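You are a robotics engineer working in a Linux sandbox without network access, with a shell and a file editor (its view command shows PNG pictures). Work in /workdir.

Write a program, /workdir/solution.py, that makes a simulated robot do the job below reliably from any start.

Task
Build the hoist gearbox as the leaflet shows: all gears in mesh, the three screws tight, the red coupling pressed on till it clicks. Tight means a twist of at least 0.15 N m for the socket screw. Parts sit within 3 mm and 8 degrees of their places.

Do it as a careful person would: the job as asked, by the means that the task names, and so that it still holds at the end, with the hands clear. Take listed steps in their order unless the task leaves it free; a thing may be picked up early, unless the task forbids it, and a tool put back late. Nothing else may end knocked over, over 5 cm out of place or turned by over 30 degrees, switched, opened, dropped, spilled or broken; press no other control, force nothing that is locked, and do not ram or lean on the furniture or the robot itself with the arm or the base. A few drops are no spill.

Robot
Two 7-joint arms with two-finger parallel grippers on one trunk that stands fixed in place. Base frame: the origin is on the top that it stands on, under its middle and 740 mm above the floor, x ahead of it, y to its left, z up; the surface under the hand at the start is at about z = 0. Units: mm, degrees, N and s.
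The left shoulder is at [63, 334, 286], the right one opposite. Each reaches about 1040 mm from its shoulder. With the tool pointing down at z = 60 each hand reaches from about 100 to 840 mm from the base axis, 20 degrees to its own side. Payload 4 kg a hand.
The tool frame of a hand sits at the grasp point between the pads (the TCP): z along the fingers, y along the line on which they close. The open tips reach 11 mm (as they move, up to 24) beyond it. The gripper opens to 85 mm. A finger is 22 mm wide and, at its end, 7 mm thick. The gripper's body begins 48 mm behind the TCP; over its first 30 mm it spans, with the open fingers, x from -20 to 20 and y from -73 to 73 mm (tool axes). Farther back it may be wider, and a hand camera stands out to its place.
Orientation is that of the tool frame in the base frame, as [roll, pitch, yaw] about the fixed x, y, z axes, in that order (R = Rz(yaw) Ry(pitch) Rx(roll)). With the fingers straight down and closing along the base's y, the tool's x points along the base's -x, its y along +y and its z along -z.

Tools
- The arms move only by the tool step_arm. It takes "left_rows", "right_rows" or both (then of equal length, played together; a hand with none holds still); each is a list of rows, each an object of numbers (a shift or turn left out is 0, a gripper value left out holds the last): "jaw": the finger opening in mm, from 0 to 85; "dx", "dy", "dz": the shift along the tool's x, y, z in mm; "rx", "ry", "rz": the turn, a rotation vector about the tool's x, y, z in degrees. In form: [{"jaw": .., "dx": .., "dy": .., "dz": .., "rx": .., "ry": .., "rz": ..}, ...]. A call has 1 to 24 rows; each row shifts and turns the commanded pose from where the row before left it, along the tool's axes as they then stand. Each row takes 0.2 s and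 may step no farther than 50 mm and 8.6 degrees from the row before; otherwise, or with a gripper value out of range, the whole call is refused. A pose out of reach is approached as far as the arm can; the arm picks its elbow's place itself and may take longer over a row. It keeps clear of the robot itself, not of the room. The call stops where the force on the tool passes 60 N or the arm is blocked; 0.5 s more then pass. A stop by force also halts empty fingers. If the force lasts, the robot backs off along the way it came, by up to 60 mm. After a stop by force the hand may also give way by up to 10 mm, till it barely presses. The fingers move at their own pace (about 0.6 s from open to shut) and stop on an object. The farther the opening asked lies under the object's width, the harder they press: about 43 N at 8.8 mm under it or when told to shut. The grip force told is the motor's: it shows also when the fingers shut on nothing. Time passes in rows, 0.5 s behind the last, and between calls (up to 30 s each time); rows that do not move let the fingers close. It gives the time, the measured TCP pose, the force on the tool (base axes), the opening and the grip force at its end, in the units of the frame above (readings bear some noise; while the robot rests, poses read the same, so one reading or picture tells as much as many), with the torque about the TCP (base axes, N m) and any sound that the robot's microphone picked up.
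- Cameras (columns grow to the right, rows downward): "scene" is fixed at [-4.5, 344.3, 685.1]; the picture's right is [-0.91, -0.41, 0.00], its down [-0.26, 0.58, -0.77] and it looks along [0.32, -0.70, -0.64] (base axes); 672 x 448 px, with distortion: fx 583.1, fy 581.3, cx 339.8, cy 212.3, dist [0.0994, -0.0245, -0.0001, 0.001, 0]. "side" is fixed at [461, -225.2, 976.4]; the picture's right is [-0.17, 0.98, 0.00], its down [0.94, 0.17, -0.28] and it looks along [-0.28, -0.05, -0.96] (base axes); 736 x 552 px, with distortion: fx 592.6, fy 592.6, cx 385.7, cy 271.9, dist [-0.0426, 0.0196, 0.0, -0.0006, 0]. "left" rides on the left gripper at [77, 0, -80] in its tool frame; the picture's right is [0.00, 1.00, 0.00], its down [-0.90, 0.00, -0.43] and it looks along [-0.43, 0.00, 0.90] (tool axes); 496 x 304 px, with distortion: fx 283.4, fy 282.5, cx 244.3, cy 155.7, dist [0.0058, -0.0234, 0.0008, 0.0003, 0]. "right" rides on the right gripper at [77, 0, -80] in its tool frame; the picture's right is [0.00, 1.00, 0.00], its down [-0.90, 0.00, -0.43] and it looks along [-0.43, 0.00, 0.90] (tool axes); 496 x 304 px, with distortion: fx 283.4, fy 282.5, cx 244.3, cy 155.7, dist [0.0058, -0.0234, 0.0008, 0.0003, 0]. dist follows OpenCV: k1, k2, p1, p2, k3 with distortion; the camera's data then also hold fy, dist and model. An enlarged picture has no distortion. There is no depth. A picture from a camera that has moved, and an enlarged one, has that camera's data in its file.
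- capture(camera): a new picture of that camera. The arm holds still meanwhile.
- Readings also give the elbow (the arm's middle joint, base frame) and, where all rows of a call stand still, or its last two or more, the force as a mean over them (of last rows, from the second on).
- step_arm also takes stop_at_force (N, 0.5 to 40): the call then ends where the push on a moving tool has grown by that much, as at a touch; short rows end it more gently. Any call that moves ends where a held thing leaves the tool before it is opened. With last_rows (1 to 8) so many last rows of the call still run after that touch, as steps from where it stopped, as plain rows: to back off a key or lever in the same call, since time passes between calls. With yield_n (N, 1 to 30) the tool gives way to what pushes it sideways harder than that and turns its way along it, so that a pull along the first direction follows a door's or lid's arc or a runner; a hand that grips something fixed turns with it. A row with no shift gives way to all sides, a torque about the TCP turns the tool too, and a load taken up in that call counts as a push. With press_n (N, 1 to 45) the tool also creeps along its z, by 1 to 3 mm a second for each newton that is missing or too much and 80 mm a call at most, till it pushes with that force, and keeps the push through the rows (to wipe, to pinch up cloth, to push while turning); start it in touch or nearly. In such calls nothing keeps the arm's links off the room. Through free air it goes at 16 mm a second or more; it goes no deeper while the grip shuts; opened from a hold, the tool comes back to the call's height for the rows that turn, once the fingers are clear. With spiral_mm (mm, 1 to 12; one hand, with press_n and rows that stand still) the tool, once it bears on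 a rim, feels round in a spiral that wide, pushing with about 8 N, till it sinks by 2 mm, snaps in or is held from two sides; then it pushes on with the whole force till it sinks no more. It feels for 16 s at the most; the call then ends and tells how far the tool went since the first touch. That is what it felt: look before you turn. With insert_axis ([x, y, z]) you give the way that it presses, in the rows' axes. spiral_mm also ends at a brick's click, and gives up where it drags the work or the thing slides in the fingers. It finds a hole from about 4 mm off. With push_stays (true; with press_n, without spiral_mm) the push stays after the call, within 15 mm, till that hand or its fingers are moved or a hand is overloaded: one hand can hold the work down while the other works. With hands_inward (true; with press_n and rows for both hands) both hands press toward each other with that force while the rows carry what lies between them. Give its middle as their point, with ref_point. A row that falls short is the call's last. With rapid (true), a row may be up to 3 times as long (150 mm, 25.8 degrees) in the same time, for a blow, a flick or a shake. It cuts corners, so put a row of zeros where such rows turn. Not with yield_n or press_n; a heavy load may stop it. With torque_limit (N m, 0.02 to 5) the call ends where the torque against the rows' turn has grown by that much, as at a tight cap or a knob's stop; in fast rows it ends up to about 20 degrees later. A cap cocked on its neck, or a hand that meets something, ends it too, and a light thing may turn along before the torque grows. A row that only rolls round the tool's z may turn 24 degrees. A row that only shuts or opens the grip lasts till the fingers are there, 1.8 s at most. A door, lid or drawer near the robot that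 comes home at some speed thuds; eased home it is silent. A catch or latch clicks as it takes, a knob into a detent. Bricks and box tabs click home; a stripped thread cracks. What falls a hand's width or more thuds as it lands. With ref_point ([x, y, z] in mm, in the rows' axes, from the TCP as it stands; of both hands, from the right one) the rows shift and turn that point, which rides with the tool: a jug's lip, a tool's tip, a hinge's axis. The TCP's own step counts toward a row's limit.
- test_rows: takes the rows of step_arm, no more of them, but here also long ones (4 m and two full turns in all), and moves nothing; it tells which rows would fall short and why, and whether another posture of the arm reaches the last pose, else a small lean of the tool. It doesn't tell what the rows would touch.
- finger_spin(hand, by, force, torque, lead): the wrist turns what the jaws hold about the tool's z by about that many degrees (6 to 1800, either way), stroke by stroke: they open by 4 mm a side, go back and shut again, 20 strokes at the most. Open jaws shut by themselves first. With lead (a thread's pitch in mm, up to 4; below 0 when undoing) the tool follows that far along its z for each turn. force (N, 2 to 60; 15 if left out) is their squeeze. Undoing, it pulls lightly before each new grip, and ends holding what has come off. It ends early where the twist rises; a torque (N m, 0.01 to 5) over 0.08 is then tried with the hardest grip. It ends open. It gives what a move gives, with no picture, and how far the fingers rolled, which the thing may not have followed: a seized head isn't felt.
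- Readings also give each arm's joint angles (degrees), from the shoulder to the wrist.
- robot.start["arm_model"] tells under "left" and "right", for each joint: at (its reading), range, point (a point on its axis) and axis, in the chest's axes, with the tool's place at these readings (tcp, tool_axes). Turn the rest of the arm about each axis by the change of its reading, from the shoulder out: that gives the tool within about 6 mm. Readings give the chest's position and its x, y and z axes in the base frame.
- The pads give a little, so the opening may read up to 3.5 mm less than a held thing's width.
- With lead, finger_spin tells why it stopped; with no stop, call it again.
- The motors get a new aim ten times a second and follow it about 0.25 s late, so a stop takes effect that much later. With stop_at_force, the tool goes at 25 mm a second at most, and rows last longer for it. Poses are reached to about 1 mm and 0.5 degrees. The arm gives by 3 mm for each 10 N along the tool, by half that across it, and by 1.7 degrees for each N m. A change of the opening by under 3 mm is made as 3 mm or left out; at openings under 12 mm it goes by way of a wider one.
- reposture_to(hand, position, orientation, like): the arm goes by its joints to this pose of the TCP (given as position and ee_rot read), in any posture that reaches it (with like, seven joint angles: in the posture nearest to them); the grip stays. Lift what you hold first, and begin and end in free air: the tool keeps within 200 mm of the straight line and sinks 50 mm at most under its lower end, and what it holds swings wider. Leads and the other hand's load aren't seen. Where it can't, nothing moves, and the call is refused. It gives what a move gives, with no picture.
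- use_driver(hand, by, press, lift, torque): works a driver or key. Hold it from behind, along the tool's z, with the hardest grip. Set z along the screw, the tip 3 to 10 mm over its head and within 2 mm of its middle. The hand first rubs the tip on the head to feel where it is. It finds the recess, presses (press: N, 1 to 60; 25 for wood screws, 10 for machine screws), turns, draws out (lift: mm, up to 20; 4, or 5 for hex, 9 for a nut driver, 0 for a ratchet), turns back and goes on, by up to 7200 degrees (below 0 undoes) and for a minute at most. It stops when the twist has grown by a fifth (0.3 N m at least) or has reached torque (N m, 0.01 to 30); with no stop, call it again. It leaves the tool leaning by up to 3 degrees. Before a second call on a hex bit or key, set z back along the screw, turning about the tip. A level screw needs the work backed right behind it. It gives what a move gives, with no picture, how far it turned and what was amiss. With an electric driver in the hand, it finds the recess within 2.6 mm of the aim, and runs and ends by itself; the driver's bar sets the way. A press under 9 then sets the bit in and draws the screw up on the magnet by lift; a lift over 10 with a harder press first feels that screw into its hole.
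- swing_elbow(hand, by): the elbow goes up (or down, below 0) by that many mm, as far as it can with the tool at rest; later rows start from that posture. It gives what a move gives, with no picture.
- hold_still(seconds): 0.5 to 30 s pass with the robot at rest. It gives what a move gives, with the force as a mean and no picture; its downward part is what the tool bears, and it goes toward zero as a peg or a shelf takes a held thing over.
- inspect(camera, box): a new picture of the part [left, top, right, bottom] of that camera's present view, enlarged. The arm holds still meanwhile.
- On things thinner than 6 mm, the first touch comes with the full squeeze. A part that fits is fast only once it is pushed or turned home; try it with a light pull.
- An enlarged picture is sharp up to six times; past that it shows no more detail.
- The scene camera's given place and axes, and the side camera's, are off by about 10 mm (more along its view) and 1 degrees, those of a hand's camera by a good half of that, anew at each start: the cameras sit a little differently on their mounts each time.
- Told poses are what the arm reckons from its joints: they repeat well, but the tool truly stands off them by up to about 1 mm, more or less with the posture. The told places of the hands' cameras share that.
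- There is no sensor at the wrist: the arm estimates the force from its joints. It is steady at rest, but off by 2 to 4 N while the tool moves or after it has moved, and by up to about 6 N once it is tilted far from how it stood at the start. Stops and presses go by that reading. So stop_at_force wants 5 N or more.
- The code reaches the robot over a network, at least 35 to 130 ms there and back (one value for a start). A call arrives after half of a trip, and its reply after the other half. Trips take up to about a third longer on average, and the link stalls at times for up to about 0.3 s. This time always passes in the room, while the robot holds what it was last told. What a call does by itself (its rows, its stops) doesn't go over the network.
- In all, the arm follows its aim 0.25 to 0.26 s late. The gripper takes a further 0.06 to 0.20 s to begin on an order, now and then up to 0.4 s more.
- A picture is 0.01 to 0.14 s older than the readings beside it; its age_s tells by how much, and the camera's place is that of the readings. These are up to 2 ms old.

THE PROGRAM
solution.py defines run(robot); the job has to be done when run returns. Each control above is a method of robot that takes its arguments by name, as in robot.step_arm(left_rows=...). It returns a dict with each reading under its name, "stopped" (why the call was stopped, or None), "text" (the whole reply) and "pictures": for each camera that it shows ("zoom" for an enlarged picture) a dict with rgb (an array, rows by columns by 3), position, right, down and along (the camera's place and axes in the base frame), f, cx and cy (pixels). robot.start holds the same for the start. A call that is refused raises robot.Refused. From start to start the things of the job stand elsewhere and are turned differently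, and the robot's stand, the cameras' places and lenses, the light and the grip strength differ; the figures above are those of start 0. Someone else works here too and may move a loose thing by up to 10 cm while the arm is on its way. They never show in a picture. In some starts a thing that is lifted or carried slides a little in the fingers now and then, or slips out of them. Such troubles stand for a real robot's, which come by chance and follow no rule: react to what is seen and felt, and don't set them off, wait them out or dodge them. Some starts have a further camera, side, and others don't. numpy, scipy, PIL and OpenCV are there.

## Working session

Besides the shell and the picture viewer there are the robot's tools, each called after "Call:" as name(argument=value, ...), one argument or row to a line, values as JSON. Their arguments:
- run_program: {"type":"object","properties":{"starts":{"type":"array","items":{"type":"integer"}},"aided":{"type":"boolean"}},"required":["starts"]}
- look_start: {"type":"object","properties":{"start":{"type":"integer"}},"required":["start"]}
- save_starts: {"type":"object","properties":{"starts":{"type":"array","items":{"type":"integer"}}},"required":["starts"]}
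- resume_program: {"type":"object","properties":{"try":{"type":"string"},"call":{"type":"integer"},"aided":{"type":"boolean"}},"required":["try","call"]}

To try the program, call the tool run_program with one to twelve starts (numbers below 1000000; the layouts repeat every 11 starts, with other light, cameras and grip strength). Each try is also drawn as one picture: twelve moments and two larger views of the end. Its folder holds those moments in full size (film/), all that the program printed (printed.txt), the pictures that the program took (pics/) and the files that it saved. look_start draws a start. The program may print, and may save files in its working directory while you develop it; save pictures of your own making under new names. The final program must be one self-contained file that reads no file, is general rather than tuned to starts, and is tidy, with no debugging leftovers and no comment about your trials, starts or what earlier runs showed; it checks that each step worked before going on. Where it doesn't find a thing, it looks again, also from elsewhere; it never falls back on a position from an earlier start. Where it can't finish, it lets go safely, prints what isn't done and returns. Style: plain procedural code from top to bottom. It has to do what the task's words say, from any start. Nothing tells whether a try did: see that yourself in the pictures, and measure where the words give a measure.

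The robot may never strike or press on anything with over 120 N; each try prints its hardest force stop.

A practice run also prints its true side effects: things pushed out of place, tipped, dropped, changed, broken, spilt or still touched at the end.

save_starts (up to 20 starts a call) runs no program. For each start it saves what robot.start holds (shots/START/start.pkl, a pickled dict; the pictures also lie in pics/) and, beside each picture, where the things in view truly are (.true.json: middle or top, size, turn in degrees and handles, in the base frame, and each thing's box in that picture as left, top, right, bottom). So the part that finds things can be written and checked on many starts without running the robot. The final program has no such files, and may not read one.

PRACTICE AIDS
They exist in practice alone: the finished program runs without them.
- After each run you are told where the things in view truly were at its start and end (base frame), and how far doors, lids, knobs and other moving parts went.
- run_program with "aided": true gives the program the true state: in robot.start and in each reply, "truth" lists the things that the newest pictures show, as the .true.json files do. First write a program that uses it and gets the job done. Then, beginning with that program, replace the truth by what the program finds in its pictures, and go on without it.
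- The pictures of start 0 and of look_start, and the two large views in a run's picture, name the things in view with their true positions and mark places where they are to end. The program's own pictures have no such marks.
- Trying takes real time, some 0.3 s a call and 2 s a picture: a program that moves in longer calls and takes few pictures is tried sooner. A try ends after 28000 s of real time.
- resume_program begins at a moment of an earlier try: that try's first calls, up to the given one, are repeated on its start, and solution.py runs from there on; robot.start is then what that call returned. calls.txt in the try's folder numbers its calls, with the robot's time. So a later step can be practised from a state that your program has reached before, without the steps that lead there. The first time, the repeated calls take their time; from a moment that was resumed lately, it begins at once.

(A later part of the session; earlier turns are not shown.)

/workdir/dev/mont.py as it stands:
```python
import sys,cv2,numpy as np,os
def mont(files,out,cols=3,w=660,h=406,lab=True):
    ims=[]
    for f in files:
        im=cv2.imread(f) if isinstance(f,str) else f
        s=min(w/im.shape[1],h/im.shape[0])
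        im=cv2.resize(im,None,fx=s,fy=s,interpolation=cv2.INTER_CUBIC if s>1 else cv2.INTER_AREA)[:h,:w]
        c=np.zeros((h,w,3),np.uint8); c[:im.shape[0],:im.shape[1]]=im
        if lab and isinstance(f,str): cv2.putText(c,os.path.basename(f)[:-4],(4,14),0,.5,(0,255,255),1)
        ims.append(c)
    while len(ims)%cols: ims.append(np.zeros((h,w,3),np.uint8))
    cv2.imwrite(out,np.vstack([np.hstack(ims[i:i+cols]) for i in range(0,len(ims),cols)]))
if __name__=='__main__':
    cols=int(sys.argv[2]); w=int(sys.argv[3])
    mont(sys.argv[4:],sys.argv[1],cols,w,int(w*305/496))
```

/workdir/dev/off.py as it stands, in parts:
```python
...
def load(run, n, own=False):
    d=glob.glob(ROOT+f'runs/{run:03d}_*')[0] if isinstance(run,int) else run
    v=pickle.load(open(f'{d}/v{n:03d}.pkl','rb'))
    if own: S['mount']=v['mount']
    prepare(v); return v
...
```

```bash
cd /workdir; cat src/d_survey.py src/e_handle.py
```

```text
# ---------------------------------------------------------------- finding the things

def get_ready(robot):
    S.clear()
    S.update(reading=robot.start, mount=np.zeros(6), parts=[], held=None, clicked=False)
    S['shoulder'] = np.array(robot.start['arm_model']['right']['point'][0]) * [1, 1, 0] + robot.start['chest position']
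    S['aim'] = p, R = tool()
    picture = robot.start['pictures']['right']
    S['lens'] = dict(f=picture['f'], centre=np.array([picture['cx'], picture['cy']]), size=picture['rgb'].shape[1::-1],
                     offset=R.T @ (picture['position'] - p), axes=R.T @ camera_axes(picture))
    park_left_arm(robot)
    travel(robot, S['shoulder'] * [1, 1, 0] + 330 * heading(-45) + 300 * UP, hand_axes(-45, 12))


def lookouts(shift=0):
    """Poses from which the hand camera sees the table round the right arm."""
    return [(S['shoulder'] * [1, 1, 0] + radius * heading(around + shift) + z * UP, hand_axes(around + shift, lean))
            for radius, z, lean, arounds in ((360, 240, 12, (-45, -5, 35, 70)), (190, 190, 0, (95, 45, -10, -65)))
            for around in arounds]


def hints(view, kind, z=0.0):
    """Poses in a wide view at which a part of this kind may stand at the height z, the likeliest first."""
    shape = KINDS[kind]
    outline = np.vstack([shape['edges'], LIP]) if kind == 'housing' else shape['edges']
    ray = view['axes'][:, 2]
    middle = view['eye'] + ray * (z - view['eye'][2]) / ray[2]
    res = max(1.0, shape['radius'] / 35)
    found = search(view, outline, middle, LEVEL, 0.8 * view['eye'][2], res, yaws_of(shape, 1.5 * res),
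                   8 if shape['radius'] < 25 else 2, shape['radius'])
    return [(p, R) for score, p, R in found if score > shape['hint'] and tone_fits(view, shape, p, R)]


def close_look(robot, kind, p, span):
    shape = KINDS[kind]
    return look(robot, p + shape['height'] / 2 * UP, max(flat(shape['edges']).max(), 0.55 * shape['height']) + span + 4)


def examine(robot, kind, p, R, span, **options):
    """Takes a close look for a part near the pose. Gives its pose, or None."""
    view = close_look(robot, kind, p, span)
    share, p, R = locate(view, KINDS[kind], p, R, span, **options)
    note('examine', kind, view['n'], share, p, bearing(R[:, 0]), tone_fits(view, KINDS[kind], p, R))  #dbg
    return (p, R) if share > KINDS[kind]['proof'] and tone_fits(view, KINDS[kind], p, R) else None


def find_housing(robot):
    for p, R in lookouts()[1:] + lookouts(-18):
        travel(robot, p, R, 85)
        for hint in hints(look(robot), 'housing'):
            pose = examine(robot, 'housing', *hint, 6, slack=(9, 9, 9, 1, 1, 9), shifts=along_sight(hint[0], (-15, -5, 5, 15)), sway=8)
            if pose:
                S['housing'] = dict(kind='housing', p=pose[0] * [1, 1, 0], R=yawed(bearing(pose[1][:, 0])), home=True)
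                S['parts'].append(S['housing'])
                return
    raise Failed('the housing was not found')


def calibrate(robot):
    """Corrects the hand camera's place, and the housing's, from views of the housing from several sides."""
    housing, views, marks = S['housing'], [], []
    keys = np.array([(x, y, top) for x, y, _, _, top in KINDS['housing']['solids'] if top > 22])

    def errors(x):
        S['mount'] = x[:6]
        points = keys @ (yawed(x[8]) @ housing['R']).T + housing['p'] + [x[6], x[7], 0]
        rows = [x[:6] / [30, 30, 30, 4, 4, 4]]
        for view, mark in zip(views, marks):
            place_camera(view)
            rows.append((project(view, points) - mark).ravel() / pixels_per_mm(view, housing['p']))
        return np.concatenate(rows)

    for twist, lean, distance, aside in ((0, 0, 150, 0), (0, 0, 110, 45), (100, 0, 110, 0), (50, -25, 120, 0),
                                         (-50, 15, 110, 0), (-100, 0, 110, 0), (0, 0, 110, -45), (0, 0, 90, 0)):
        middle = housing['p'] + BOSS_TOP * UP
        R = hand_axes(azimuth(middle) + twist, lean)
        travel(robot, middle - distance * R[:, 2] + aside * R[:, 1], R)
        view = look(robot, middle, 100)
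        share, p, R = locate(view, KINDS['housing'], housing['p'], housing['R'], 25, (9, 9, 9, 1, 1, 9),
                             along_sight(middle, (-4, 0, 4) if views else range(-20, 21, 4)), 4.5)
        if share > KINDS['housing']['proof']:
            views.append(view)
            marks.append(project(view, keys @ R.T + p))
            x = least_squares(errors, np.r_[S['mount'], 0, 0, 0], loss='soft_l1', f_scale=0.5).x
            misses = errors(x)[6:]
            housing.update(p=housing['p'] + [x[6], x[7], 0], R=yawed(x[8]) @ housing['R'])
    if len(views) < 5 or np.median(np.abs(misses)) > 0.6:
        raise Failed('the hand camera could not be calibrated on the housing')
    note('calibrated', len(views), S['mount'], housing['p'], bearing(housing['R'][:, 0]), np.sqrt((misses ** 2).mean()))  #dbg


def parts_of(kind, home=None):
    return [part for part in S['parts'] if part['kind'] == kind and home in (None, part['home'])]


def missing_kinds():
    return [kind for kind, shape in KINDS.items() if len(parts_of(kind)) < shape.get('count', 0)]


def look_round(robot):
    """Adds the missing parts that show from where the hand is."""
    view = look(robot)
    for kind in missing_kinds():
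        for p, R in hints(view, kind, 10 if kind == 'screw' else 0):
            if kind in missing_kinds() and clearances(part_points(kind) * 0.5 @ R.T + p, solids()).min() > 0:
                pose = examine(robot, kind, p, R, 5, sway=max(8, 400 / KINDS[kind]['radius']))
                if pose:
                    S['parts'].append(dict(kind=kind, p=pose[0], R=pose[1], home=False))


def survey(robot):
    for p, R in lookouts()[::-1] + lookouts(-18):
        if not missing_kinds():
            return
        travel(robot, p, R, None if S['held'] else 85)
        look_round(robot)


def mark_table():
    """Notes how far the table is sure to be bare, from where the parts stand."""
    points = np.vstack([part_points(part['kind']) @ part['R'].T + part['p'] for part in S['parts']])
    S['table'] = Delaunay(points[:, :2])
    S['far edge'] = max(part['p'][0] + KINDS[part['kind']]['radius'] for part in S['parts'])


# ---------------------------------------------------------------- handling the parts

JAW_ROOM = 8.0  # how much wider than a part the jaws open
RING_WALL, SCREW_ASIDE = 56.07, 6.5  # where the pads' middle goes: from the ring's axis; beside a screw's


def pose_of(part):
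    return part['p'], part['R']


def held_pose():
    return joined(tool(), S['held']['in hand'])


def tool_for(p, R):
    """The tool's pose that puts the held part at this pose."""
    return joined((p, R), inverse(S['held']['in hand']))


def best_pose(poses, part, room=JAW_ROOM, least=0.5, opening=None):
    """Of these tool poses the one that is in reach and has most room, with the least lean and twist; or None."""
    opening = KINDS[part['kind']]['width'] if opening is None else opening
    hand, rings = hand_points(opening, opening + room), solids(part)
    best, best_merit = None, -np.inf
    for p, R in poses:
        cost = abs(twist_of(p, R)) / 60 + tilt(-R) / 5
        if wrist_room(p, R) > 6 and abs(twist_of(p, R)) < 130 and 6 - cost > best_merit:
            gap = hand_clearance(hand @ R.T + p, rings)
            if gap > least and min(gap, 6) - cost > best_merit:
                best, best_merit = (p, R), min(gap, 6) - cost
    return best


def grips(part, leans):
    """The tool poses in which the part can be gripped: gears on a tooth, the cover with two lugs in view."""
    kind, shape = part['kind'], KINDS[part['kind']]
    first, step = {'ring': (90, shape['pitch']), 'planet': (90, 12), 'cover': (60, 120)}.get(kind, (0, 10))
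    offsets = {'ring': [(0, RING_WALL), (0, -RING_WALL)], 'screw': [(SCREW_ASIDE, 0)]}.get(kind, [(0, 0)])
    for lean, side, (x, y) in itertools.product(leans, bearing(part['R'][:, 0]) + first + np.arange(0, 359, step), offsets):
        R, slant = hand_axes(side, lean), 11 * np.sin(np.radians(lean))
        height = abs(slant) + (3 if lean and shape['grip'] < 10 else shape['grip'])
        yield part['p'] + yawed(side) @ [x + 0.8 * slant, y, height] - finger_tip(shape['width']) * R[:, 2], R


def forget(*parts):
    S['parts'] = [part for part in S['parts'] if not any(part is other for other in parts)]


def forget_loose_parts():
    forget(*(part for part in S['parts'] if not part['home'] and part is not S['held']))


def pick(robot, part, grip):
    """Looks at the part once more, grips it and lifts it a little."""
    shape = KINDS[part['kind']]
    on_part = joined(inverse(pose_of(part)), grip)
    above = shape['height'] - shape['grip']
    travel(robot, grip[0] + (above + 24) * UP, grip[1], shape['width'] + JAW_ROOM)
    pose = examine(robot, part['kind'], *pose_of(part), 6, sway=12)
    if not pose:
        forget(part)
        raise Retry('it is no longer where it was')
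    part['p'], part['R'] = pose
    p, R = joined(pose, on_part)
    settle(robot, p + (above + 4) * UP, R, inverse(on_part)[0], 0.8)
    if move(robot, S['aim'][0] + (p[2] - tool()[0][2]) * UP, step=5, stop_at_force=9):
        rise(robot, above + 10)
        forget_loose_parts()
        raise Retry('the fingers met something')
    before = tool()
    opening = set_jaws(robot, 0)
    note('grip', part['kind'], 'lean', tilt(-R), 'twist', twist_of(p, R), 'off', (before[0] - p) @ R, (tool()[0] - p) @ R, opening)  #dbg
    if not shape['width'] - 4 < opening < shape['width'] + 1.5:
        set_jaws(robot, shape['width'] + JAW_ROOM)
        rise(robot, above + 10)
        forget(part)
        raise Retry('the grip missed')
    offset, axes = joined(inverse(tool()), pose)
    offset[1] = inverse(on_part)[0][1]
    part['in hand'], S['held'] = (offset, axes), part
    rise(robot, 12, 5)


def let_go(robot, room=JAW_ROOM):
    part, shape = S['held'], KINDS[S['held']['kind']]
    part['p'], part['R'] = held_pose()
    S['held'] = None
    set_jaws(robot, shape['width'] + room)
    rise(robot, shape['height'] - shape['grip'] + 24, 10)


def check_grip(robot):
    """Measures how the held part sits in the fingers."""
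    part, (p, R) = S['held'], held_pose()
    view = close_look(robot, part['kind'], p, 3)
    small = KINDS[part['kind']]['radius'] < 10
    share, p_seen, R_seen = locate(view, KINDS[part['kind']], p, R, 3, (9, 9, 0.02 if small else 0.2, 0.2, 0.2, 9), sway=12)
    note('in hand', part['kind'], view['n'], share, (p_seen - p) @ tool()[1], turn_of(R_seen @ R.T) @ tool()[1])  #dbg
    part['in hand'] = joined(inverse(tool()), (p_seen, R_seen))


def push(robot, depth, force):
    """Goes down by the depth, or until the push has grown to the force, and eases off. Gives whether it was stopped."""
    stopped = move(robot, S['aim'][0] - depth * UP, step=2.5, stop_at_force=force)
    note('push', force, bool(stopped), held_pose()[0] if S['held'] else tool()[0], S['reading']['right_wrist_force'])  #dbg
    if tool()[0][2] - S['aim'][0][2] > 1.5:
        rise(robot, tool()[0][2] - S['aim'][0][2] - 0.5)
    return bool(stopped)


def foot_height():
    return held_pose()[0][2]


def free_spots(part):
    """Places among the known things, in reach of an upright hand, the roomiest and nearest first."""
    spots = np.array([S['shoulder'] * [1, 1, 0] + radius * heading(around)
                      for radius in range(270, 380, 8) for around in np.arange(-90, 110, 1.5)])
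    spots = spots[S['table'].find_simplex(spots[:, :2]) >= 0]
    rings = solids(part)
    rings[:, 4] = 300
    room = clearances(spots, rings) - KINDS[part['kind']]['radius']
    return spots[np.argsort(0.02 * flat(spots - part['p']) - np.minimum(room, 30))[:200:5]]


def set_down(robot):
    """Stands the held part on a free place of the table."""
    part = S['held']
    for spot in free_spots(part):
        pose = best_pose([tool_for(spot, yawed(yaw)) for yaw in range(0, 360, 10)], part, least=3)
        if pose:
            travel(robot, pose[0] + 25 * UP, pose[1])
            rise(robot, -18, 9)
            push(robot, foot_height() + 1.5, 8)
            let_go(robot)
            part['p'][2], part['R'] = 0, yawed(bearing(part['R'][:, 0]))
            return
    raise Failed('there is no free place on the table')


def take(robot, kind):
    """Takes a loose part of this kind in an upright grip. One that stands too near the arm is moved out first."""
    if S['held']:
        return S['held']
    if missing_kinds():
        look_round(robot)
        survey(robot)
    loose = sorted(parts_of(kind, False), key=lambda part: -flat(part['p'] - S['shoulder']) - 100 * part['p'][2])
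    if not loose:
        raise Retry('none was found')
    for leans in ([0], [-10, 10, -20, 20, -28, 28, -36, 36, 44]):
        for part in loose:
            grip = best_pose(grips(part, leans), part)
            if grip:
                pick(robot, part, grip)
                if leans == [0]:
                    return part
                set_down(robot)
                return take(robot, kind)
    raise Failed('there is no room to grip it')


def bring_over(robot, seat, yaws, entry, release):
    """Carries the held part over its seat, with its foot just above entry. release is its height when let go."""
    part = S['held']
    pose = best_pose([tool_for(np.r_[seat[:2], release], yawed(yaw)) for yaw in yaws], part, 5, -1)
    if not pose:
        raise Failed('the hand has no room at its place')
    goal = np.r_[seat[:2], entry + 3], joined(pose, part['in hand'])[1]
    travel(robot, tool_for(*goal)[0] + 6 * UP, pose[1])
    check_grip(robot)
    settle(robot, *tool_for(*goal), part['in hand'][0], 0.35)
    note('over', held_pose()[0] - goal[0], turn_of(held_pose()[1] @ goal[1].T))  #dbg
    return goal


def wiggle(robot, goal, size, twist, force):
    """Circles and twists the held part about its goal under a steady push."""
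    p = np.r_[goal[0][:2], foot_height()]
    poses = [(p + size * heading(60 * i), yawed(twist * np.sin(i * np.pi / 4)) @ goal[1]) for i in range(15)]
    play(robot, [tool_for(*pose) for pose in poses + [(p, goal[1])]], press_n=force)
    note('wiggle', size, held_pose()[0], S['reading']['right_wrist_force'])  #dbg


def work_in(robot, goal, bite, release, twist, force):
    """Lowers the held part to release: gently, feeling for the way in, and with the force once it is below bite."""
    push(robot, foot_height() - release + 0.6, 8)
    for size in (0.5, 1.0, 1.5, 2.0):
        if foot_height() > bite:
            wiggle(robot, goal, size, size * twist, 7)
    for _ in range(2):
        if release + 1.2 < foot_height() <= bite:
            push(robot, foot_height() - release + 0.3 * force, force)
        if release + 1.2 < foot_height() <= bite:
            wiggle(robot, goal, 0.5, 0.5 * twist, force / 2)
    return foot_height() <= bite


def height_over_seat(robot, part, seat):
    """Looks how far a part that was let go stands over its seat. Gives None if it is not there."""
    shape = KINDS[part['kind']]
    view = close_look(robot, part['kind'], seat + 4 * UP, 6)
    _, p, R = locate(view, shape, seat, yawed(bearing(part['R'][:, 0])), 1.5, (9, 9, 0.3, 0, 0, 9),
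                     np.outer(np.arange(0, 19, 2), UP), max(4, 260 / shape['radius']))
    ray = p + shape['edges'][:, 2].mean() * UP - view['eye']
    p = p + ray * ((seat - p)[:2] @ ray[:2]) / flat(ray) ** 2
    share, p, R = fit([view], shape, p, R, (0.05, 0.05, 9, 0.2, 0.2, 9 * (shape['pitch'] < 360)))
    note('seated', part['kind'], view['n'], share, p - seat, turn_of(R))  #dbg
    if share < shape['proof'] or flat(p - seat) > 2:
        return None
    part['p'], part['R'] = p, R
    return p[2] - seat[2]


def press_down(robot, part, seat, force):
    """Pushes on the part's top with the finger tips. Gives the height over its seat at which it then stands."""
    shape = KINDS[part['kind']]
    opening, above = shape['press'], part['p'][2] - seat[2]
    home = seat + (shape['height'] + finger_tip(opening)) * UP
    pose = best_pose([(home, hand_axes(side)) for side in range(0, 360, 10)], part, 0, -1, opening)
    if not pose:
        raise Retry('the fingers have no room to press on it')
    travel(robot, home + (above + 12) * UP, pose[1], opening)
    settle(robot, home + (above + 3) * UP, pose[1], np.zeros(3), 0.7)
    push(robot, above + 4 + 0.4 * force, force)
    height = tool()[0][2] - home[2]
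    note('pressed', part['kind'], height)  #dbg
    rise(robot, above + 25)
    part['p'] = seat + height * UP
    return height
```

```bash
cd /workdir; cat src/f_steps.py; cat dev/build.py dev/hooks.py dev/t_all.py
```

```text
# ---------------------------------------------------------------- the leaflet's steps

STROKE, THREAD_PITCH, SCREW_OPENING = 24.0, 1.25, 17.0
TIGHT = 0.22  # N m; the 0.15 asked for and a margin for the reading's noise


def on_housing(radius, angle, z):
    return S['housing']['p'] + S['housing']['R'] @ (radius * heading(angle)) + z * UP


def free_seat(kind, places):
    """The first of these places (radius, angle) on the housing that has no part of this kind yet."""
    return on_housing(*places[len(parts_of(kind, True))], FLOOR)


def put_in(robot, kind, seat, yaws, entry, bite, release, twist=0.0, force=30):
    part = take(robot, kind)
    goal = bring_over(robot, seat, yaws, entry, release)
    if not work_in(robot, goal, bite, release, twist, force):
        raise Retry('it does not go in')
    let_go(robot, 5)
    height = height_over_seat(robot, part, seat)
    if height is None:
        forget(part)
        raise Retry('it is not at its place')
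    for force in (30, 40):
        if height > 1.0 and 'press' in KINDS[kind]:
            height = press_down(robot, part, seat, force)
    if height > 1.6:
        raise Retry('it does not go home')
    return part


def fit_bush(robot):
    seat = free_seat('bush', [(0, 0), (PIN_CIRCLE, 0), (PIN_CIRCLE, 120), (PIN_CIRCLE, 240)])
    return put_in(robot, 'bush', seat, range(0, 360, 10), PIN_TOP, 30, FLOOR)


def fit_ring(robot):
    return put_in(robot, 'ring', on_housing(0, 0, FLOOR), range(0, 360, 4), 22, 19, FLOOR, 1.0)


def fit_planet(robot):
    seat = free_seat('planet', [(PIN_CIRCLE, 0), (PIN_CIRCLE, 120), (PIN_CIRCLE, 240)])
    towards = bearing(seat - S['housing']['p'])
    yaw = towards - 24 * ((towards - bearing(parts_of('ring')[0]['R'][:, 0])) * 42 / 360 + 0.5)
    return put_in(robot, 'planet', seat, yaw + np.arange(0, 360, 24), 34, 30.5, 27, 3.0, 18)


def fit_sun(robot):
    phases = []
    for planet in parts_of('planet'):
        towards = bearing(planet['p'] - S['housing']['p'])
        phases.append(towards - 30 * (0.5 - (towards + 180 - bearing(planet['R'][:, 0])) / 24))
    yaw = bearing(sum(heading(12 * phase) for phase in phases)) / 12
    note('sun phases', wrap(np.array(phases) - yaw, 30))  #dbg
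    return put_in(robot, 'sun', on_housing(0, 0, FLOOR), yaw + np.arange(0, 360, 30), PIN_TOP, 30, FLOOR, 4.0)


def fit_cover(robot):
    yaws = bearing(S['housing']['R'][:, 0]) + np.array([60, 180, 300])
    return put_in(robot, 'cover', on_housing(0, 0, FLOOR), yaws, SHAFT_TOP, 19, FLOOR, 0.5)


def screw_grip(seat, height, angle):
    """The tool's pose on a screw that stands so high over its seat; at angle 0 the fingers face away from the cover."""
    side = bearing(seat - S['housing']['p']) + angle
    lift = max(height, 0.3) + KINDS['screw']['grip'] + finger_tip(KINDS['screw']['width'])
    return seat + lift * UP + SCREW_ASIDE * heading(side), hand_axes(side)


def drive_screw(robot, seat, height):
    """Turns the screw in by short strokes, since the cover leaves the fingers little room, and follows it down."""
    poses, jaws, sink = [], [], THREAD_PITCH * STROKE / 180
    for _ in range(int(np.clip(height / sink + 6, 6, 24))):
        poses += [screw_grip(seat, height, STROKE * end) for end in (-1, 0, 1, 1, 1, 0)]
        height -= sink
        poses += [screw_grip(seat, height, -STROKE)] * 2
        jaws += [SCREW_OPENING, None, None, None, 0, None, None, None]
    stopped = play(robot, poses, jaws, rapid=True)
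    set_jaws(robot, SCREW_OPENING)
    if stopped:
        raise Retry('the fingers met something')


def screw_twist(robot, seat):
    """One slow stroke. Gives the greatest twist in N m, from the torque reading and from how far the wrist gives."""
    move(robot, *screw_grip(seat, 0, STROKE))
    slack, twists = turn_of(tool()[1] @ S['aim'][1].T)[2], []
    set_jaws(robot, 0)
    for angle in np.linspace(STROKE, -STROKE, 11)[1:]:
        move(robot, *screw_grip(seat, 0, angle))
        give = turn_of(tool()[1] @ S['aim'][1].T)[2] - slack
        twists.append((S['reading']['right_torque'][2] + give / 1.7) / 2)
    set_jaws(robot, SCREW_OPENING)
    note('twists', slack, np.array(twists))  #dbg
    return np.convolve(twists, [0.5, 0.5]).max()


def fit_screw(robot):
    seat = free_seat('screw', [(SCREW_CIRCLE, 60), (SCREW_CIRCLE, 180), (SCREW_CIRCLE, 300)])
    part = take(robot, 'screw')
    yaw = bearing(seat - S['housing']['p']) + bearing(held_pose()[1][:, 0]) - side_of(tool()[1])
    goal = bring_over(robot, seat, [yaw], LUG_TOP, BOSS_TOP)
    if not work_in(robot, goal, LUG_TOP - 4, BOSS_TOP - 0.5, 0, 8):
        raise Retry('it does not go in')
    move(robot, *screw_grip(seat, foot_height() - FLOOR - 0.8, -STROKE))
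    part['p'], part['R'] = held_pose()
    S['held'] = None
    set_jaws(robot, SCREW_OPENING)
    for _ in range(9):
        height = height_over_seat(robot, part, seat)
        if height is None:
            forget(part)
            raise Retry('it is not in its hole')
        if height < 1.2 and screw_twist(robot, seat) > TIGHT:
            rise(robot, 35)
            return part
        drive_screw(robot, seat, height)
    raise Failed('it does not get tight')


def fit_coupling(robot):
    seat, yaws = on_housing(0, 0, COUPLING_SEAT), bearing(S['housing']['R'][:, 0]) + np.array([0, 120, 240])
    part = take(robot, 'coupling')
    goal = bring_over(robot, seat, yaws, SHAFT_TOP, COUPLING_SEAT)
    S['clicked'] = False
    if not work_in(robot, goal, SHAFT_TOP - 4, COUPLING_SEAT + 4, 0, 12):
        raise Retry('it does not go on')
    let_go(robot, 5)
    if height_over_seat(robot, part, seat) is None:
        forget(part)
        raise Retry('it is not at its place')
    for _ in range(3):
        if press_down(robot, part, seat, 40) < 1.5 and S['clicked']:
            return part
    raise Failed('it did not click')


STEPS = dict(bush=fit_bush, ring=fit_ring, planet=fit_planet, sun=fit_sun, cover=fit_cover, screw=fit_screw,
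             coupling=fit_coupling)


def recover(robot):
    """Gets clear of the work after a try that went wrong."""
    part = S['held']
    S['aim'] = tool()
    if part and S['reading']['right_opening'] < KINDS[part['kind']]['width'] - 5:
        S['held'] = None
        forget(part)
        forget_loose_parts()
        note('DROPPED', part['kind'], tool()[0])  #dbg
        checkpoint('drop' + str(S['reading']['time_s']))  #dbg
    rise(robot, 30, 6)


def with_retries(robot, step):
    for tries_left in range(6, -1, -1):
        try:
            return step(robot)
        except Retry as why:
            note('RETRY', why)  #dbg
            if not tries_left:
                raise Failed(why)
            recover(robot)


def stand_back(robot):
    """Puts down what is still held and takes the hand away from the work."""
    if S['held']:
        set_down(robot)
    travel(robot, *lookouts()[1], 85)


def build(robot):
    with_retries(robot, find_housing)
    with_retries(robot, calibrate)
    with_retries(robot, survey)
    mark_table()
    checkpoint('survey')  #dbg
    assemble(robot)


def assemble(robot):
    for kind, step in STEPS.items():
        while len(parts_of(kind, True)) < KINDS[kind]['count']:
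            with_retries(robot, step)['home'] = True
            checkpoint(kind + str(len(parts_of(kind, True))))  #dbg


def run(robot):
    get_ready(robot)
    try:
        build(robot)
        print('The gearbox is built.')
    except (Failed, robot.Refused) as why:
        print(f'Stopped: {why}. Not fitted:',
              ', '.join(kind for kind in STEPS if len(parts_of(kind, True)) < KINDS[kind]['count']))
    try:
        with_retries(robot, stand_back)
    except (Failed, robot.Refused) as why:
        print(f'The hand could not be taken clear: {why}.')
"""build.py final | dev MAIN [STATE.pkl]"""
import sys, glob, base64, zlib, re
src=''.join(open(f).read() for f in sorted(glob.glob('/workdir/src/*.py')))
if sys.argv[1]=='final':
    src=''.join(l for l in src.splitlines(True) if not l.rstrip().endswith('#dbg')).rstrip()+'\n'
else:
    hooks=open('/workdir/dev/hooks.py').read()
    if len(sys.argv)>3:
        hooks=hooks.replace('_STATE = None','_STATE = %r'%base64.b64encode(zlib.compress(open(sys.argv[3],'rb').read())).decode())
        import pickle; print('resume at call',pickle.load(open(sys.argv[3],'rb'))[1])
    src+='\n'+hooks+'\n'+open('/workdir/dev/'+sys.argv[2]+'.py').read()
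compile(src,'solution.py','exec')
open('/workdir/solution.py','w').write(src)
# ---- development hooks
import pickle as _pk, time as _time, base64 as _b64, zlib as _zl, traceback as _tb
np.set_printoptions(precision=2, suppress=True, linewidth=200)
_look = look
_N = [0]
_CALLS = [0]
_LOG = open('log.txt', 'w')
_FULL = open('full.txt', 'w')
def _fmt(a):
    return f'{a:.2f}' if isinstance(a, (float, np.floating)) else str(a)
def note(*a):
    line = f"[{_CALLS[0]} t{S['reading']['time_s']:.0f}] " + ' '.join(map(_fmt, a))
    print(line, file=_LOG, flush=True); print(line, file=_FULL, flush=True)
_SKIP = ('time_s', 'left_', 'right_', 'right joints', 'chest ')
def note_reply(r, options):
    extra = ' | '.join(l for l in r['text'].splitlines() if not l.startswith(_SKIP))
    print(f"   #{_CALLS[0]} {r['right_position']} {r['right_ee_rot']} F{r['right_wrist_force']} T{r['right_torque']} o{r['right_opening']} g{r['right_gripper_force']} j{np.round(r['right_joint angles']).astype(int).tolist()} {options or ''} {extra}", file=_FULL, flush=True)
    if extra and 'changed by as much' not in extra: print(f'   #{_CALLS[0]} {extra}', file=_LOG, flush=True)
def look(robot, point=None, radius=None):
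    v = _look(robot, point, radius)
    _pk.dump({k: v[k] for k in ('rgb', 'f', 'centre', 'told_eye', 'told_axes', 'tool', 'opening')} | dict(mount=S['mount'].copy(), point=point, parts=S['parts'], held=S['held']), open(f'v{_N[0]:03d}.pkl', 'wb'))
    v['n'] = _N[0]; _N[0] += 1
    return v
class _Proxy:
    def __init__(self, robot): self._r = robot; self.start = robot.start; self.Refused = robot.Refused
    def __getattr__(self, name):
        f = getattr(self._r, name)
        def call(**k):
            _CALLS[0] += 1
            return f(**k)
        return call
def checkpoint(name):
    note('CHECKPOINT', name, 'call', _CALLS[0])
    st = dict(S); st['reading'] = {k: v for k, v in S['reading'].items() if k != 'pictures'}
    _pk.dump((st, _CALLS[0]), open(f'state_{name}.pkl', 'wb'))
_STATE = None
def _resume():
    if _STATE is None: return False
    st, _CALLS[0] = _pk.loads(_zl.decompress(_b64.b64decode(_STATE)))
    S.clear(); S.update(st)
    return True
_run = run
def run(robot):
    global get_ready, build
    robot = _Proxy(robot); t = _time.time()
    try:
        if _resume():
            S.setdefault('clicked', False)
            get_ready = lambda robot: None
            build = assemble
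        _run(robot)
    except Exception:
        print(_tb.format_exc()[-400:])
    print(round(_time.time() - t), round(_time.process_time()))
```

```bash
cd /workdir; ls shots/0 shots/0/pics; python3 -c "
import json,glob
for f in sorted(glob.glob('shots/0/pics/*side.true.json'))+sorted(glob.glob('shots/0/pics/*scene.true.json')):
    d=json.load(open(f)); print(f)
    for t in (d if isinstance(d,list) else d.get('things',d)): print('  ',str(t)[:200])
"; cat dev/off.py dev/pk.py; ls runs | tail -12
```

```text
shots/0:
pics
start.pkl

shots/0/pics:
000_left.json
000_left.png
000_left.true.json
000_right.json
000_right.png
000_right.true.json
000_scene.json
000_scene.png
000_scene.true.json
000_side.json
000_side.png
000_side.true.json
shots/0/pics/000_side.true.json
   {'name': 'bronze bush', 'centre': [171.0, -205.0, 8.0], 'size': [16.0, 15.0, 16.0], 'yaw': -59.0, 'tilt': 0, 'foot_top_z': [0.0, 17.0], 'box': [420, 262, 430, 274]}
   {'name': 'bronze bush', 'centre': [225.0, -207.0, 8.0], 'size': [16.0, 15.0, 16.0], 'yaw': -126.0, 'tilt': 0, 'foot_top_z': [0.0, 17.0], 'box': [413, 293, 423, 305]}
   {'name': 'bronze bush', 'centre': [214.0, -304.0, 8.0], 'size': [16.0, 15.0, 16.0], 'yaw': -116.0, 'tilt': 0, 'foot_top_z': [0.0, 17.0], 'box': [357, 277, 368, 288]}
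   {'name': 'bronze bush', 'centre': [222.0, -260.0, 8.0], 'size': [16.0, 15.0, 16.0], 'yaw': -102.0, 'tilt': 0, 'foot_top_z': [0.0, 17.0], 'box': [382, 286, 393, 297]}
   {'name': 'planet gear', 'centre': [136.0, -145.0, 8.0], 'size': [42.0, 42.0, 16.0], 'yaw': -75.0, 'tilt': 0, 'foot_top_z': [0.0, 16.0], 'box': [450, 242, 476, 268]}
   {'name': 'planet gear', 'centre': [135.0, -263.0, 8.0], 'size': [42.0, 42.0, 16.0], 'yaw': -94.0, 'tilt': 0, 'foot_top_z': [0.0, 16.0], 'box': [382, 230, 407, 256]}
   {'name': 'planet gear', 'centre': [179.0, -367.0, 8.0], 'size': [42.0, 42.0, 16.0], 'yaw': -65.0, 'tilt': 0, 'foot_top_z': [0.0, 16.0], 'box': [318, 244, 343, 270]}
   {'name': 'sun gear shaft', 'centre': [210.0, -486.0, 38.0], 'size': [34.0, 34.0, 76.0], 'yaw': -81.0, 'tilt': 0, 'foot_top_z': [0.0, 76.0], 'box': [246, 246, 269, 274]}
   {'name': 'ring gear', 'centre': [371.0, -463.0, 9.0], 'size': [123.0, 124.0, 18.0], 'yaw': -82.0, 'tilt': 0, 'foot_top_z': [0.0, 18.0], 'box': [209, 319, 288, 397]}
   {'name': 'gearbox cover', 'centre': [384.0, -280.0, 27.0], 'size': [165.0, 165.0, 54.0], 'yaw': -30.0, 'tilt': 0, 'foot_top_z': [0.0, 54.0], 'box': [318, 344, 419, 451]}
   {'name': 'socket screw', 'centre': [395.0, -35.0, 22.0], 'size': [13.0, 13.0, 24.0], 'yaw': -90.0, 'tilt': 0, 'foot_top_z': [10.0, 34.0], 'box': [506, 414, 516, 423]}
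   {'name': 'socket screw', 'centre': [395.0, -75.0, 22.0], 'size': [13.0, 13.0, 24.0], 'yaw': -90.0, 'tilt': 0, 'foot_top_z': [10.0, 34.0], 'box': [481, 410, 490, 418]}
   {'name': 'socket screw', 'centre': [395.0, -115.0, 22.0], 'size': [13.0, 13.0, 24.0], 'yaw': -90.0, 'tilt': 0, 'foot_top_z': [10.0, 34.0], 'box': [456, 406, 464, 414]}
   {'name': 'drive coupling', 'centre': [266.0, -501.0, 15.0], 'size': [30.0, 30.0, 29.0], 'yaw': -87.0, 'tilt': 0, 'foot_top_z': [0.0, 29.0], 'box': [231, 281, 251, 302]}
   {'name': 'leaflet', 'centre': [584.0, -215.0, 133.0], 'size': [420.0, 193.0, 265.0], 'yaw': -90.0, 'tilt': 0, 'foot_top_z': [0.0, 265.0], 'box': [179, 434, 530, 564]}
   {'name': 'hex key', 'centre': [455.0, -75.0, 13.0], 'size': [95.0, 36.0, 6.0], 'yaw': -90.0, 'tilt': 0, 'foot_top_z': [10.0, 16.0], 'handles': [[440.0, -65.0, 13.0]], 'box': [447, 438, 510, 461]}
shots/0/pics/000_scene.true.json
   {'name': 'bronze bush', 'centre': [171.0, -205.0, 8.0], 'size': [16.0, 15.0, 16.0], 'yaw': -59.0, 'tilt': 0, 'foot_top_z': [0.0, 17.0], 'box': [376, 303, 387, 318]}
   {'name': 'bronze bush', 'centre': [225.0, -207.0, 8.0], 'size': [16.0, 15.0, 16.0], 'yaw': -126.0, 'tilt': 0, 'foot_top_z': [0.0, 17.0], 'box': [343, 291, 354, 306]}
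   {'name': 'bronze bush', 'centre': [214.0, -304.0, 8.0], 'size': [16.0, 15.0, 16.0], 'yaw': -116.0, 'tilt': 0, 'foot_top_z': [0.0, 17.0], 'box': [373, 253, 383, 266]}
   {'name': 'bronze bush', 'centre': [222.0, -260.0, 8.0], 'size': [16.0, 15.0, 16.0], 'yaw': -102.0, 'tilt': 0, 'foot_top_z': [0.0, 17.0], 'box': [358, 269, 369, 283]}
   {'name': 'planet gear', 'centre': [136.0, -145.0, 8.0], 'size': [42.0, 42.0, 16.0], 'yaw': -75.0, 'tilt': 0, 'foot_top_z': [0.0, 16.0], 'box': [374, 333, 405, 366]}
   {'name': 'planet gear', 'centre': [135.0, -263.0, 8.0], 'size': [42.0, 42.0, 16.0], 'yaw': -94.0, 'tilt': 0, 'foot_top_z': [0.0, 16.0], 'box': [403, 278, 430, 306]}
   {'name': 'planet gear', 'centre': [179.0, -367.0, 8.0], 'size': [42.0, 42.0, 16.0], 'yaw': -65.0, 'tilt': 0, 'foot_top_z': [0.0, 16.0], 'box': [398, 231, 423, 254]}
   {'name': 'sun gear shaft', 'centre': [210.0, -486.0, 38.0], 'size': [34.0, 34.0, 76.0], 'yaw': -81.0, 'tilt': 0, 'foot_top_z': [0.0, 76.0], 'box': [406, 166, 425, 206]}
   {'name': 'ring gear', 'centre': [371.0, -463.0, 9.0], 'size': [123.0, 124.0, 18.0], 'yaw': -82.0, 'tilt': 0, 'foot_top_z': [0.0, 18.0], 'box': [299, 161, 364, 207]}
   {'name': 'gearbox cover', 'centre': [384.0, -280.0, 27.0], 'size': [165.0, 165.0, 54.0], 'yaw': -30.0, 'tilt': 0, 'foot_top_z': [0.0, 54.0], 'box': [224, 206, 321, 283]}
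   {'name': 'socket screw', 'centre': [395.0, -35.0, 22.0], 'size': [13.0, 13.0, 24.0], 'yaw': -90.0, 'tilt': 0, 'foot_top_z': [10.0, 34.0], 'box': [180, 331, 191, 344]}
   {'name': 'socket screw', 'centre': [395.0, -75.0, 22.0], 'size': [13.0, 13.0, 24.0], 'yaw': -90.0, 'tilt': 0, 'foot_top_z': [10.0, 34.0], 'box': [197, 310, 207, 324]}
   {'name': 'socket screw', 'centre': [395.0, -115.0, 22.0], 'size': [13.0, 13.0, 24.0], 'yaw': -90.0, 'tilt': 0, 'foot_top_z': [10.0, 34.0], 'box': [213, 292, 223, 304]}
   {'name': 'drive coupling', 'centre': [266.0, -501.0, 15.0], 'size': [30.0, 30.0, 29.0], 'yaw': -87.0, 'tilt': 0, 'foot_top_z': [0.0, 29.0], 'box': [382, 172, 398, 193]}
   {'name': 'leaflet', 'centre': [584.0, -215.0, 133.0], 'size': [420.0, 193.0, 265.0], 'yaw': -90.0, 'tilt': 0, 'foot_top_z': [0.0, 265.0], 'box': [-16, 33, 268, 310]}
   {'name': 'hex key', 'centre': [455.0, -75.0, 13.0], 'size': [95.0, 36.0, 6.0], 'yaw': -90.0, 'tilt': 0, 'foot_top_z': [10.0, 16.0], 'handles': [[440.0, -65.0, 13.0]], 'box': [159, 285, 195, 336]}
"""offline helpers"""
import pickle, glob, json, re, time, sys, os
import numpy as np, cv2
ROOT='/workdir/'
for _f in sorted(glob.glob(ROOT+'src/*.py')):
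    exec(compile(open(_f).read(), _f, 'exec'))
sys.path.insert(0,ROOT+'dev')
from mont import mont
S["mount"]=np.zeros(6)
def note(*a): print(*a)
np.set_printoptions(precision=2, suppress=True, linewidth=160)
def load(run, n, own=False):
    d=glob.glob(ROOT+f'runs/{run:03d}_*')[0] if isinstance(run,int) else run
    v=pickle.load(open(f'{d}/v{n:03d}.pkl','rb'))
    if own: S['mount']=v['mount']
    prepare(v); return v
def draw(v, items=(), scale=2, label=None):
    im=cv2.resize(np.ascontiguousarray(v['rgb'][...,::-1]),None,fx=scale,fy=scale,interpolation=cv2.INTER_CUBIC)
    cols=[(0,255,0),(0,0,255),(255,0,255),(255,255,0),(0,255,255),(255,0,0)]
    for i,(shape,p,R) in enumerate(items):
        shape=KINDS[shape] if isinstance(shape,str) else shape
        uv=(project(v,visible_edges(v,shape,p,R)[:,:3])+.5)*scale-.5
        for u in uv:
            if abs(u).max()<5000: cv2.circle(im,tuple(np.round(u*8).astype(int)),6,cols[i%6],-1,cv2.LINE_AA,3)
    if label: cv2.putText(im,str(label),(5,22),0,.7,(0,255,255),2)
    return im
def truth(start):
    out={}
    for f in glob.glob(ROOT+f'shots/{start%11}/pics/*.true.json'):
        d=json.load(open(f))
        for t in (d['things'] if isinstance(d,dict) and 'things' in d else d): out[t['name']]=t
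    return out
NAMES={'bronze bush':'bush','planet gear':'planet','sun gear shaft':'sun','ring gear':'ring','gearbox cover':'cover','socket screw':'screw','drive coupling':'coupling'}
def truths(start):
    out=[]
    for f in glob.glob(ROOT+f'shots/{start%11}/pics/*.true.json'):
        for t in json.load(open(f))['things']:
            if t['name'] in NAMES:
                k=NAMES[t['name']]; c=np.array(t['centre'])
                if k=='cover': c=np.array([390,-270,0.])
                if not any(k==k2 and flat(c-c2)<3 for k2,c2 in out): out.append((k,c))
    return out
import sys,pickle
sys.path.insert(0,'/workdir/dev')
from mont import mont
import os,cv2
out,cols,w=sys.argv[1],int(sys.argv[2]),int(sys.argv[3])
ims=[]
for f in sys.argv[4:]:
    z=pickle.load(open(f,'rb'))
    z=z[0] if isinstance(z,tuple) else z
    im=z['rgb'][:,:,::-1].copy(); cv2.putText(im,os.path.basename(f)[:-4],(4,14),0,.45,(0,255,255),1); ims.append(im)
mont(ims,out,cols,w,int(w*305/496))
020_start0
021_start0
022_start1
022_start10
022_start2
022_start3
022_start4
022_start5
022_start6
022_start7
022_start8
022_start9
```

```bash
cd /workdir; for s in 5 7 9; do echo == $s; awk '/CHECKPOINT planet3/{f=1} f' runs/022_start$s/log.txt | head -40 | cut -c1-190; done
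```

```text
== 5
[276 t395] CHECKPOINT planet3 call 276
[276 t395] sun phases [-0.22 -0.26  0.48]
[278 t400] examine sun 68 0.91 [  90.18 -421.74   -0.24] 1.23 True
[281 t405] grip sun lean 28.00 twist 2.85 off [0.63 0.16 0.12] [0.5  0.12 0.07] 14.00
[285 t412] push 8 False [ 293.53 -465.58    0.07] [-0.8, -1.2, 1.8]
[290 t418] examine sun 69 0.91 [ 294.21 -465.73   -0.26] 39.40 True
[294 t424] grip sun lean 0.00 twist -0.47 off [-0.42 -0.49  0.32] [-0.45 -0.35  0.52] 14.00
[297 t431] in hand sun 70 0.88 [0.47 0.75 0.02] [ 0.07  0.02 -0.07]
[299 t434] over [ 0.   -0.2   0.02] [-0.16 -0.16 -0.25]
[300 t436] push 8 True [255.58 -90.03  28.42] [0.5, 0.1, 0.5]
[301 t438] push 30 True [262.17 -85.86  22.16] [-2.8, 0.9, -2.0]
[302 t442] wiggle 0.50 [259.43 -87.46  20.54] [4.2, 0.0, 15.7]
[303 t444] push 30 False [259.13 -87.76  13.94] [2.3, -2.5, 32.2]
[307 t448] seated sun 71 0.47 [-0.26  0.31 -0.18] [ -0.07   0.1  105.08]
[307 t448] RETRY it is not at its place
[308 t456] sun phases [-0.22 -0.26  0.48]
[310 t456] examine sun 73 0.18 [ 309.63 -176.66    0.  ] 1.80 False
[323 t475] examine sun 79 0.19 [177.63 -63.26   0.01] -1.68 False
[346 t509] RETRY none was found
[347 t511] sun phases [-0.22 -0.26  0.48]
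[381 t556] RETRY none was found
[382 t558] sun phases [-0.22 -0.26  0.48]
[394 t572] examine sun 114 0.19 [177.84 -63.27   0.  ] -1.08 True
[420 t607] RETRY none was found
[421 t609] sun phases [-0.22 -0.26  0.48]
[436 t627] examine sun 133 0.23 [ 424.86 -257.01   -0.01] 7.64 True
[457 t658] RETRY none was found
[458 t660] sun phases [-0.22 -0.26  0.48]
[471 t675] examine sun 150 0.19 [176.85 -68.83   0.03] 13.38 False
[493 t707] RETRY none was found
[494 t710] sun phases [-0.22 -0.26  0.48]
[507 t725] examine sun 168 0.19 [178.29 -63.54   0.  ] -4.27 False
[510 t728] examine sun 170 0.16 [ 314.11 -148.06    0.02] -27.23 False
[530 t758] RETRY none was found
== 7
[276 t396] CHECKPOINT planet3 call 276
[276 t396] sun phases [-0.08  0.17 -0.1 ]
[278 t402] examine sun 68 0.83 [  80.53 -451.93   -0.24] -10.86 True
[282 t408] grip sun lean 28.00 twist -0.40 off [-0.37 -0.06 -0.37] [-0.49 -0.18 -0.42] 13.50
[286 t415] push 8 False [ 298.03 -475.22   -0.24] [1.8, 1.1, 1.2]
[290 t420] examine sun 69 0.81 [ 298.26 -475.46   -0.09] 40.04 True
[295 t427] grip sun lean 0.00 twist 1.44 off [-0.2   0.16  0.29] [-0.25  0.08  0.19] 13.50
[298 t433] in hand sun 70 0.88 [-0.72 -0.06  0.09] [ 0.13 -0.13  0.13]
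[303 t441] over [ 0.52  0.53 -0.18] [-0.01 -0.1  -0.01]
[304 t443] push 8 True [255.28 -90.18  26.72] [0.5, -0.6, 1.1]
[305 t445] push 30 False [259.6  -85.79  19.53] [1.3, -0.2, 28.2]
[307 t449] wiggle 0.50 [258.43 -86.9   19.43] [2.6, 3.1, 13.7]
[308 t451] push 30 False [258.92 -86.42  13.93] [-0.8, 1.6, 31.9]
[312 t455] seated sun 71 0.44 [0.   0.01 0.2 ] [  0.01   0.06 111.04]
[312 t455] RETRY it is not at its place
[313 t463] sun phases [-0.08  0.17 -0.1 ]
[325 t479] examine sun 78 0.22 [178.39 -62.7    0.02] -4.86 True
[347 t510] RETRY none was found
[348 t512] sun phases [-0.08  0.17 -0.1 ]
[383 t557] RETRY none was found
[384 t559] sun phases [-0.08  0.17 -0.1 ]
[418 t604] RETRY none was found
[419 t606] sun phases [-0.08  0.17 -0.1 ]
[452 t650] RETRY none was found
[453 t652] sun phases [-0.08  0.17 -0.1 ]
[465 t666] examine sun 147 0.22 [177.95 -62.32   0.01] -1.88 True
[488 t698] RETRY none was found
[489 t700] sun phases [-0.08  0.17 -0.1 ]
[501 t714] examine sun 165 0.20 [178.09 -62.35  -0.  ] -26.69 True
[523 t746] RETRY none was found
== 9
[293 t432] CHECKPOINT planet3 call 293
[293 t432] sun phases [ 0.24  0.04 -0.28]
[295 t437] examine sun 75 0.89 [  91.77 -450.42   -0.49] 6.92 True
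[298 t443] grip sun lean 28.00 twist 2.04 off [ 0.34  0.2  -0.47] [ 0.45  0.13 -0.53] 14.00
[302 t449] push 8 False [ 255.42 -516.39   -0.56] [-1.0, 0.2, 1.1]
[306 t454] examine sun 76 0.85 [ 255.87 -516.56   -0.26] 40.57 True
[309 t459] grip sun lean 0.00 twist 4.16 off [ 0.21 -0.26  0.22] [ 0.2  -0.12  0.22] 14.00
[313 t466] in hand sun 77 0.82 [-0.36  0.46 -0.03] [ 0.05  0.03 -0.06]
[318 t474] over [-0.37 -0.2   0.28] [-0.3   0.01 -0.25]
[319 t476] push 8 True [255.01 -90.09  24.58] [-0.3, 0.0, -0.3]
[320 t478] push 30 False [256.35 -88.63  15.78] [-1.9, -2.5, 21.5]
[324 t482] seated sun 78 0.61 [ 0.17 -0.09 -1.29] [  0.04   0.11 141.86]
[324 t482] CHECKPOINT sun1 call 324
[326 t491] examine cover 79 0.81 [ 390.09 -270.82   -0.07] -0.12 True
[329 t498] grip cover lean 0.00 twist 49.68 off [ 0.94  0.39 -0.01] [ 0.94  0.39 -0.11] 38.00
[333 t504] push 8 False [ 389.77 -269.5     0.03] [0.0, 0.4, -0.8]
```

```bash
cd /workdir; ls -t v | head -60 | tr '\n' ' '; echo; ls pics | head; ls runs | head -30 | tr '\n' ' '
```

```text
m.png m008.png a.png b.png sc1.png sc0.png 
002_start0 003_start0 004_start1 005_start1 006_start12 007_start12 008_start0 009_start2 009_start3 009_start4 009_start5 009_start6 009_start7 010_start0 010_start3 010_start5 011_start0 012_start0 013_start0 014_start0 015_start0 016_start0 017_start0 018_start0 019_start0 020_start0 021_start0 022_start1 022_start10 022_start2 
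```

View /workdir/start0/pics/000_scene.png

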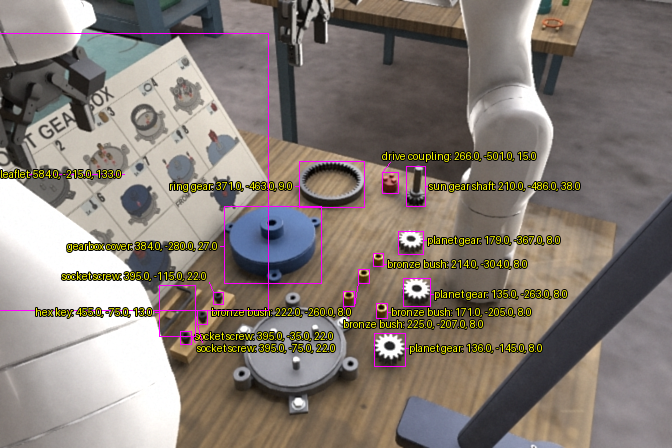

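```bash
cd /workdir; ls runs/002_start0 runs/002_start0/pics runs/003_start0 runs/003_start0/pics | head -90 | tr '\n' ' '
```

```text
runs/002_start0: calls.txt film film.png pics printed.txt solution.py  runs/002_start0/pics: 000_left.json 000_left.png 000_right.json 000_right.png 000_scene.json 000_scene.png 000_side.json 000_side.png 005_right.json 005_right.png 006_zoom.json 006_zoom.png 007_zoom.json 007_zoom.png 008_zoom.json 008_zoom.png 009_zoom.json 009_zoom.png 011_zoom.json 011_zoom.png 013_right.json 013_right.png 014_zoom.json 014_zoom.png 015_zoom.json 015_zoom.png 016_zoom.json 016_zoom.png  runs/003_start0: bush.pkl bush.png calls.txt coup_side.pkl coup_side.png coup_top.pkl coup_top.png cover1.pkl cover1.png cover2.pkl cover2.png cover3.pkl cover3.png film film.png key.pkl key.png leaf0.pkl leaf0.png leaf1.pkl leaf1.png leaf2.pkl leaf2.png leaf3.pkl leaf3.png pics planet.pkl planet.png printed.txt ring0.pkl ring0.png ring1.pkl ring1.png screw.pkl screw.png solution.py sun_side.pkl sun_side.png sun_top.pkl sun_top.png  runs/003_start0/pics: 000_left.json 000_left.png 000_right.json 000_right.png 000_scene.json 000_scene.png 000_side.json 000_side.png 006_zoom.json 
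```

```bash
cd /workdir; python3 -c "
import cv2,numpy as np
ims=[cv2.imread(f'runs/003_start0/leaf{i}.png') for i in range(4)]
print([i.shape for i in ims])
h=min(i.shape[0] for i in ims); w=min(i.shape[1] for i in ims)
ims=[cv2.resize(i,(744,456),interpolation=cv2.INTER_CUBIC) for i in ims]
cv2.imwrite('v/m.png',np.vstack([np.hstack(ims[:2]),np.hstack(ims[2:])]))"
```

```text
[(305, 496, 3), (305, 496, 3), (305, 496, 3), (305, 496, 3)]
```

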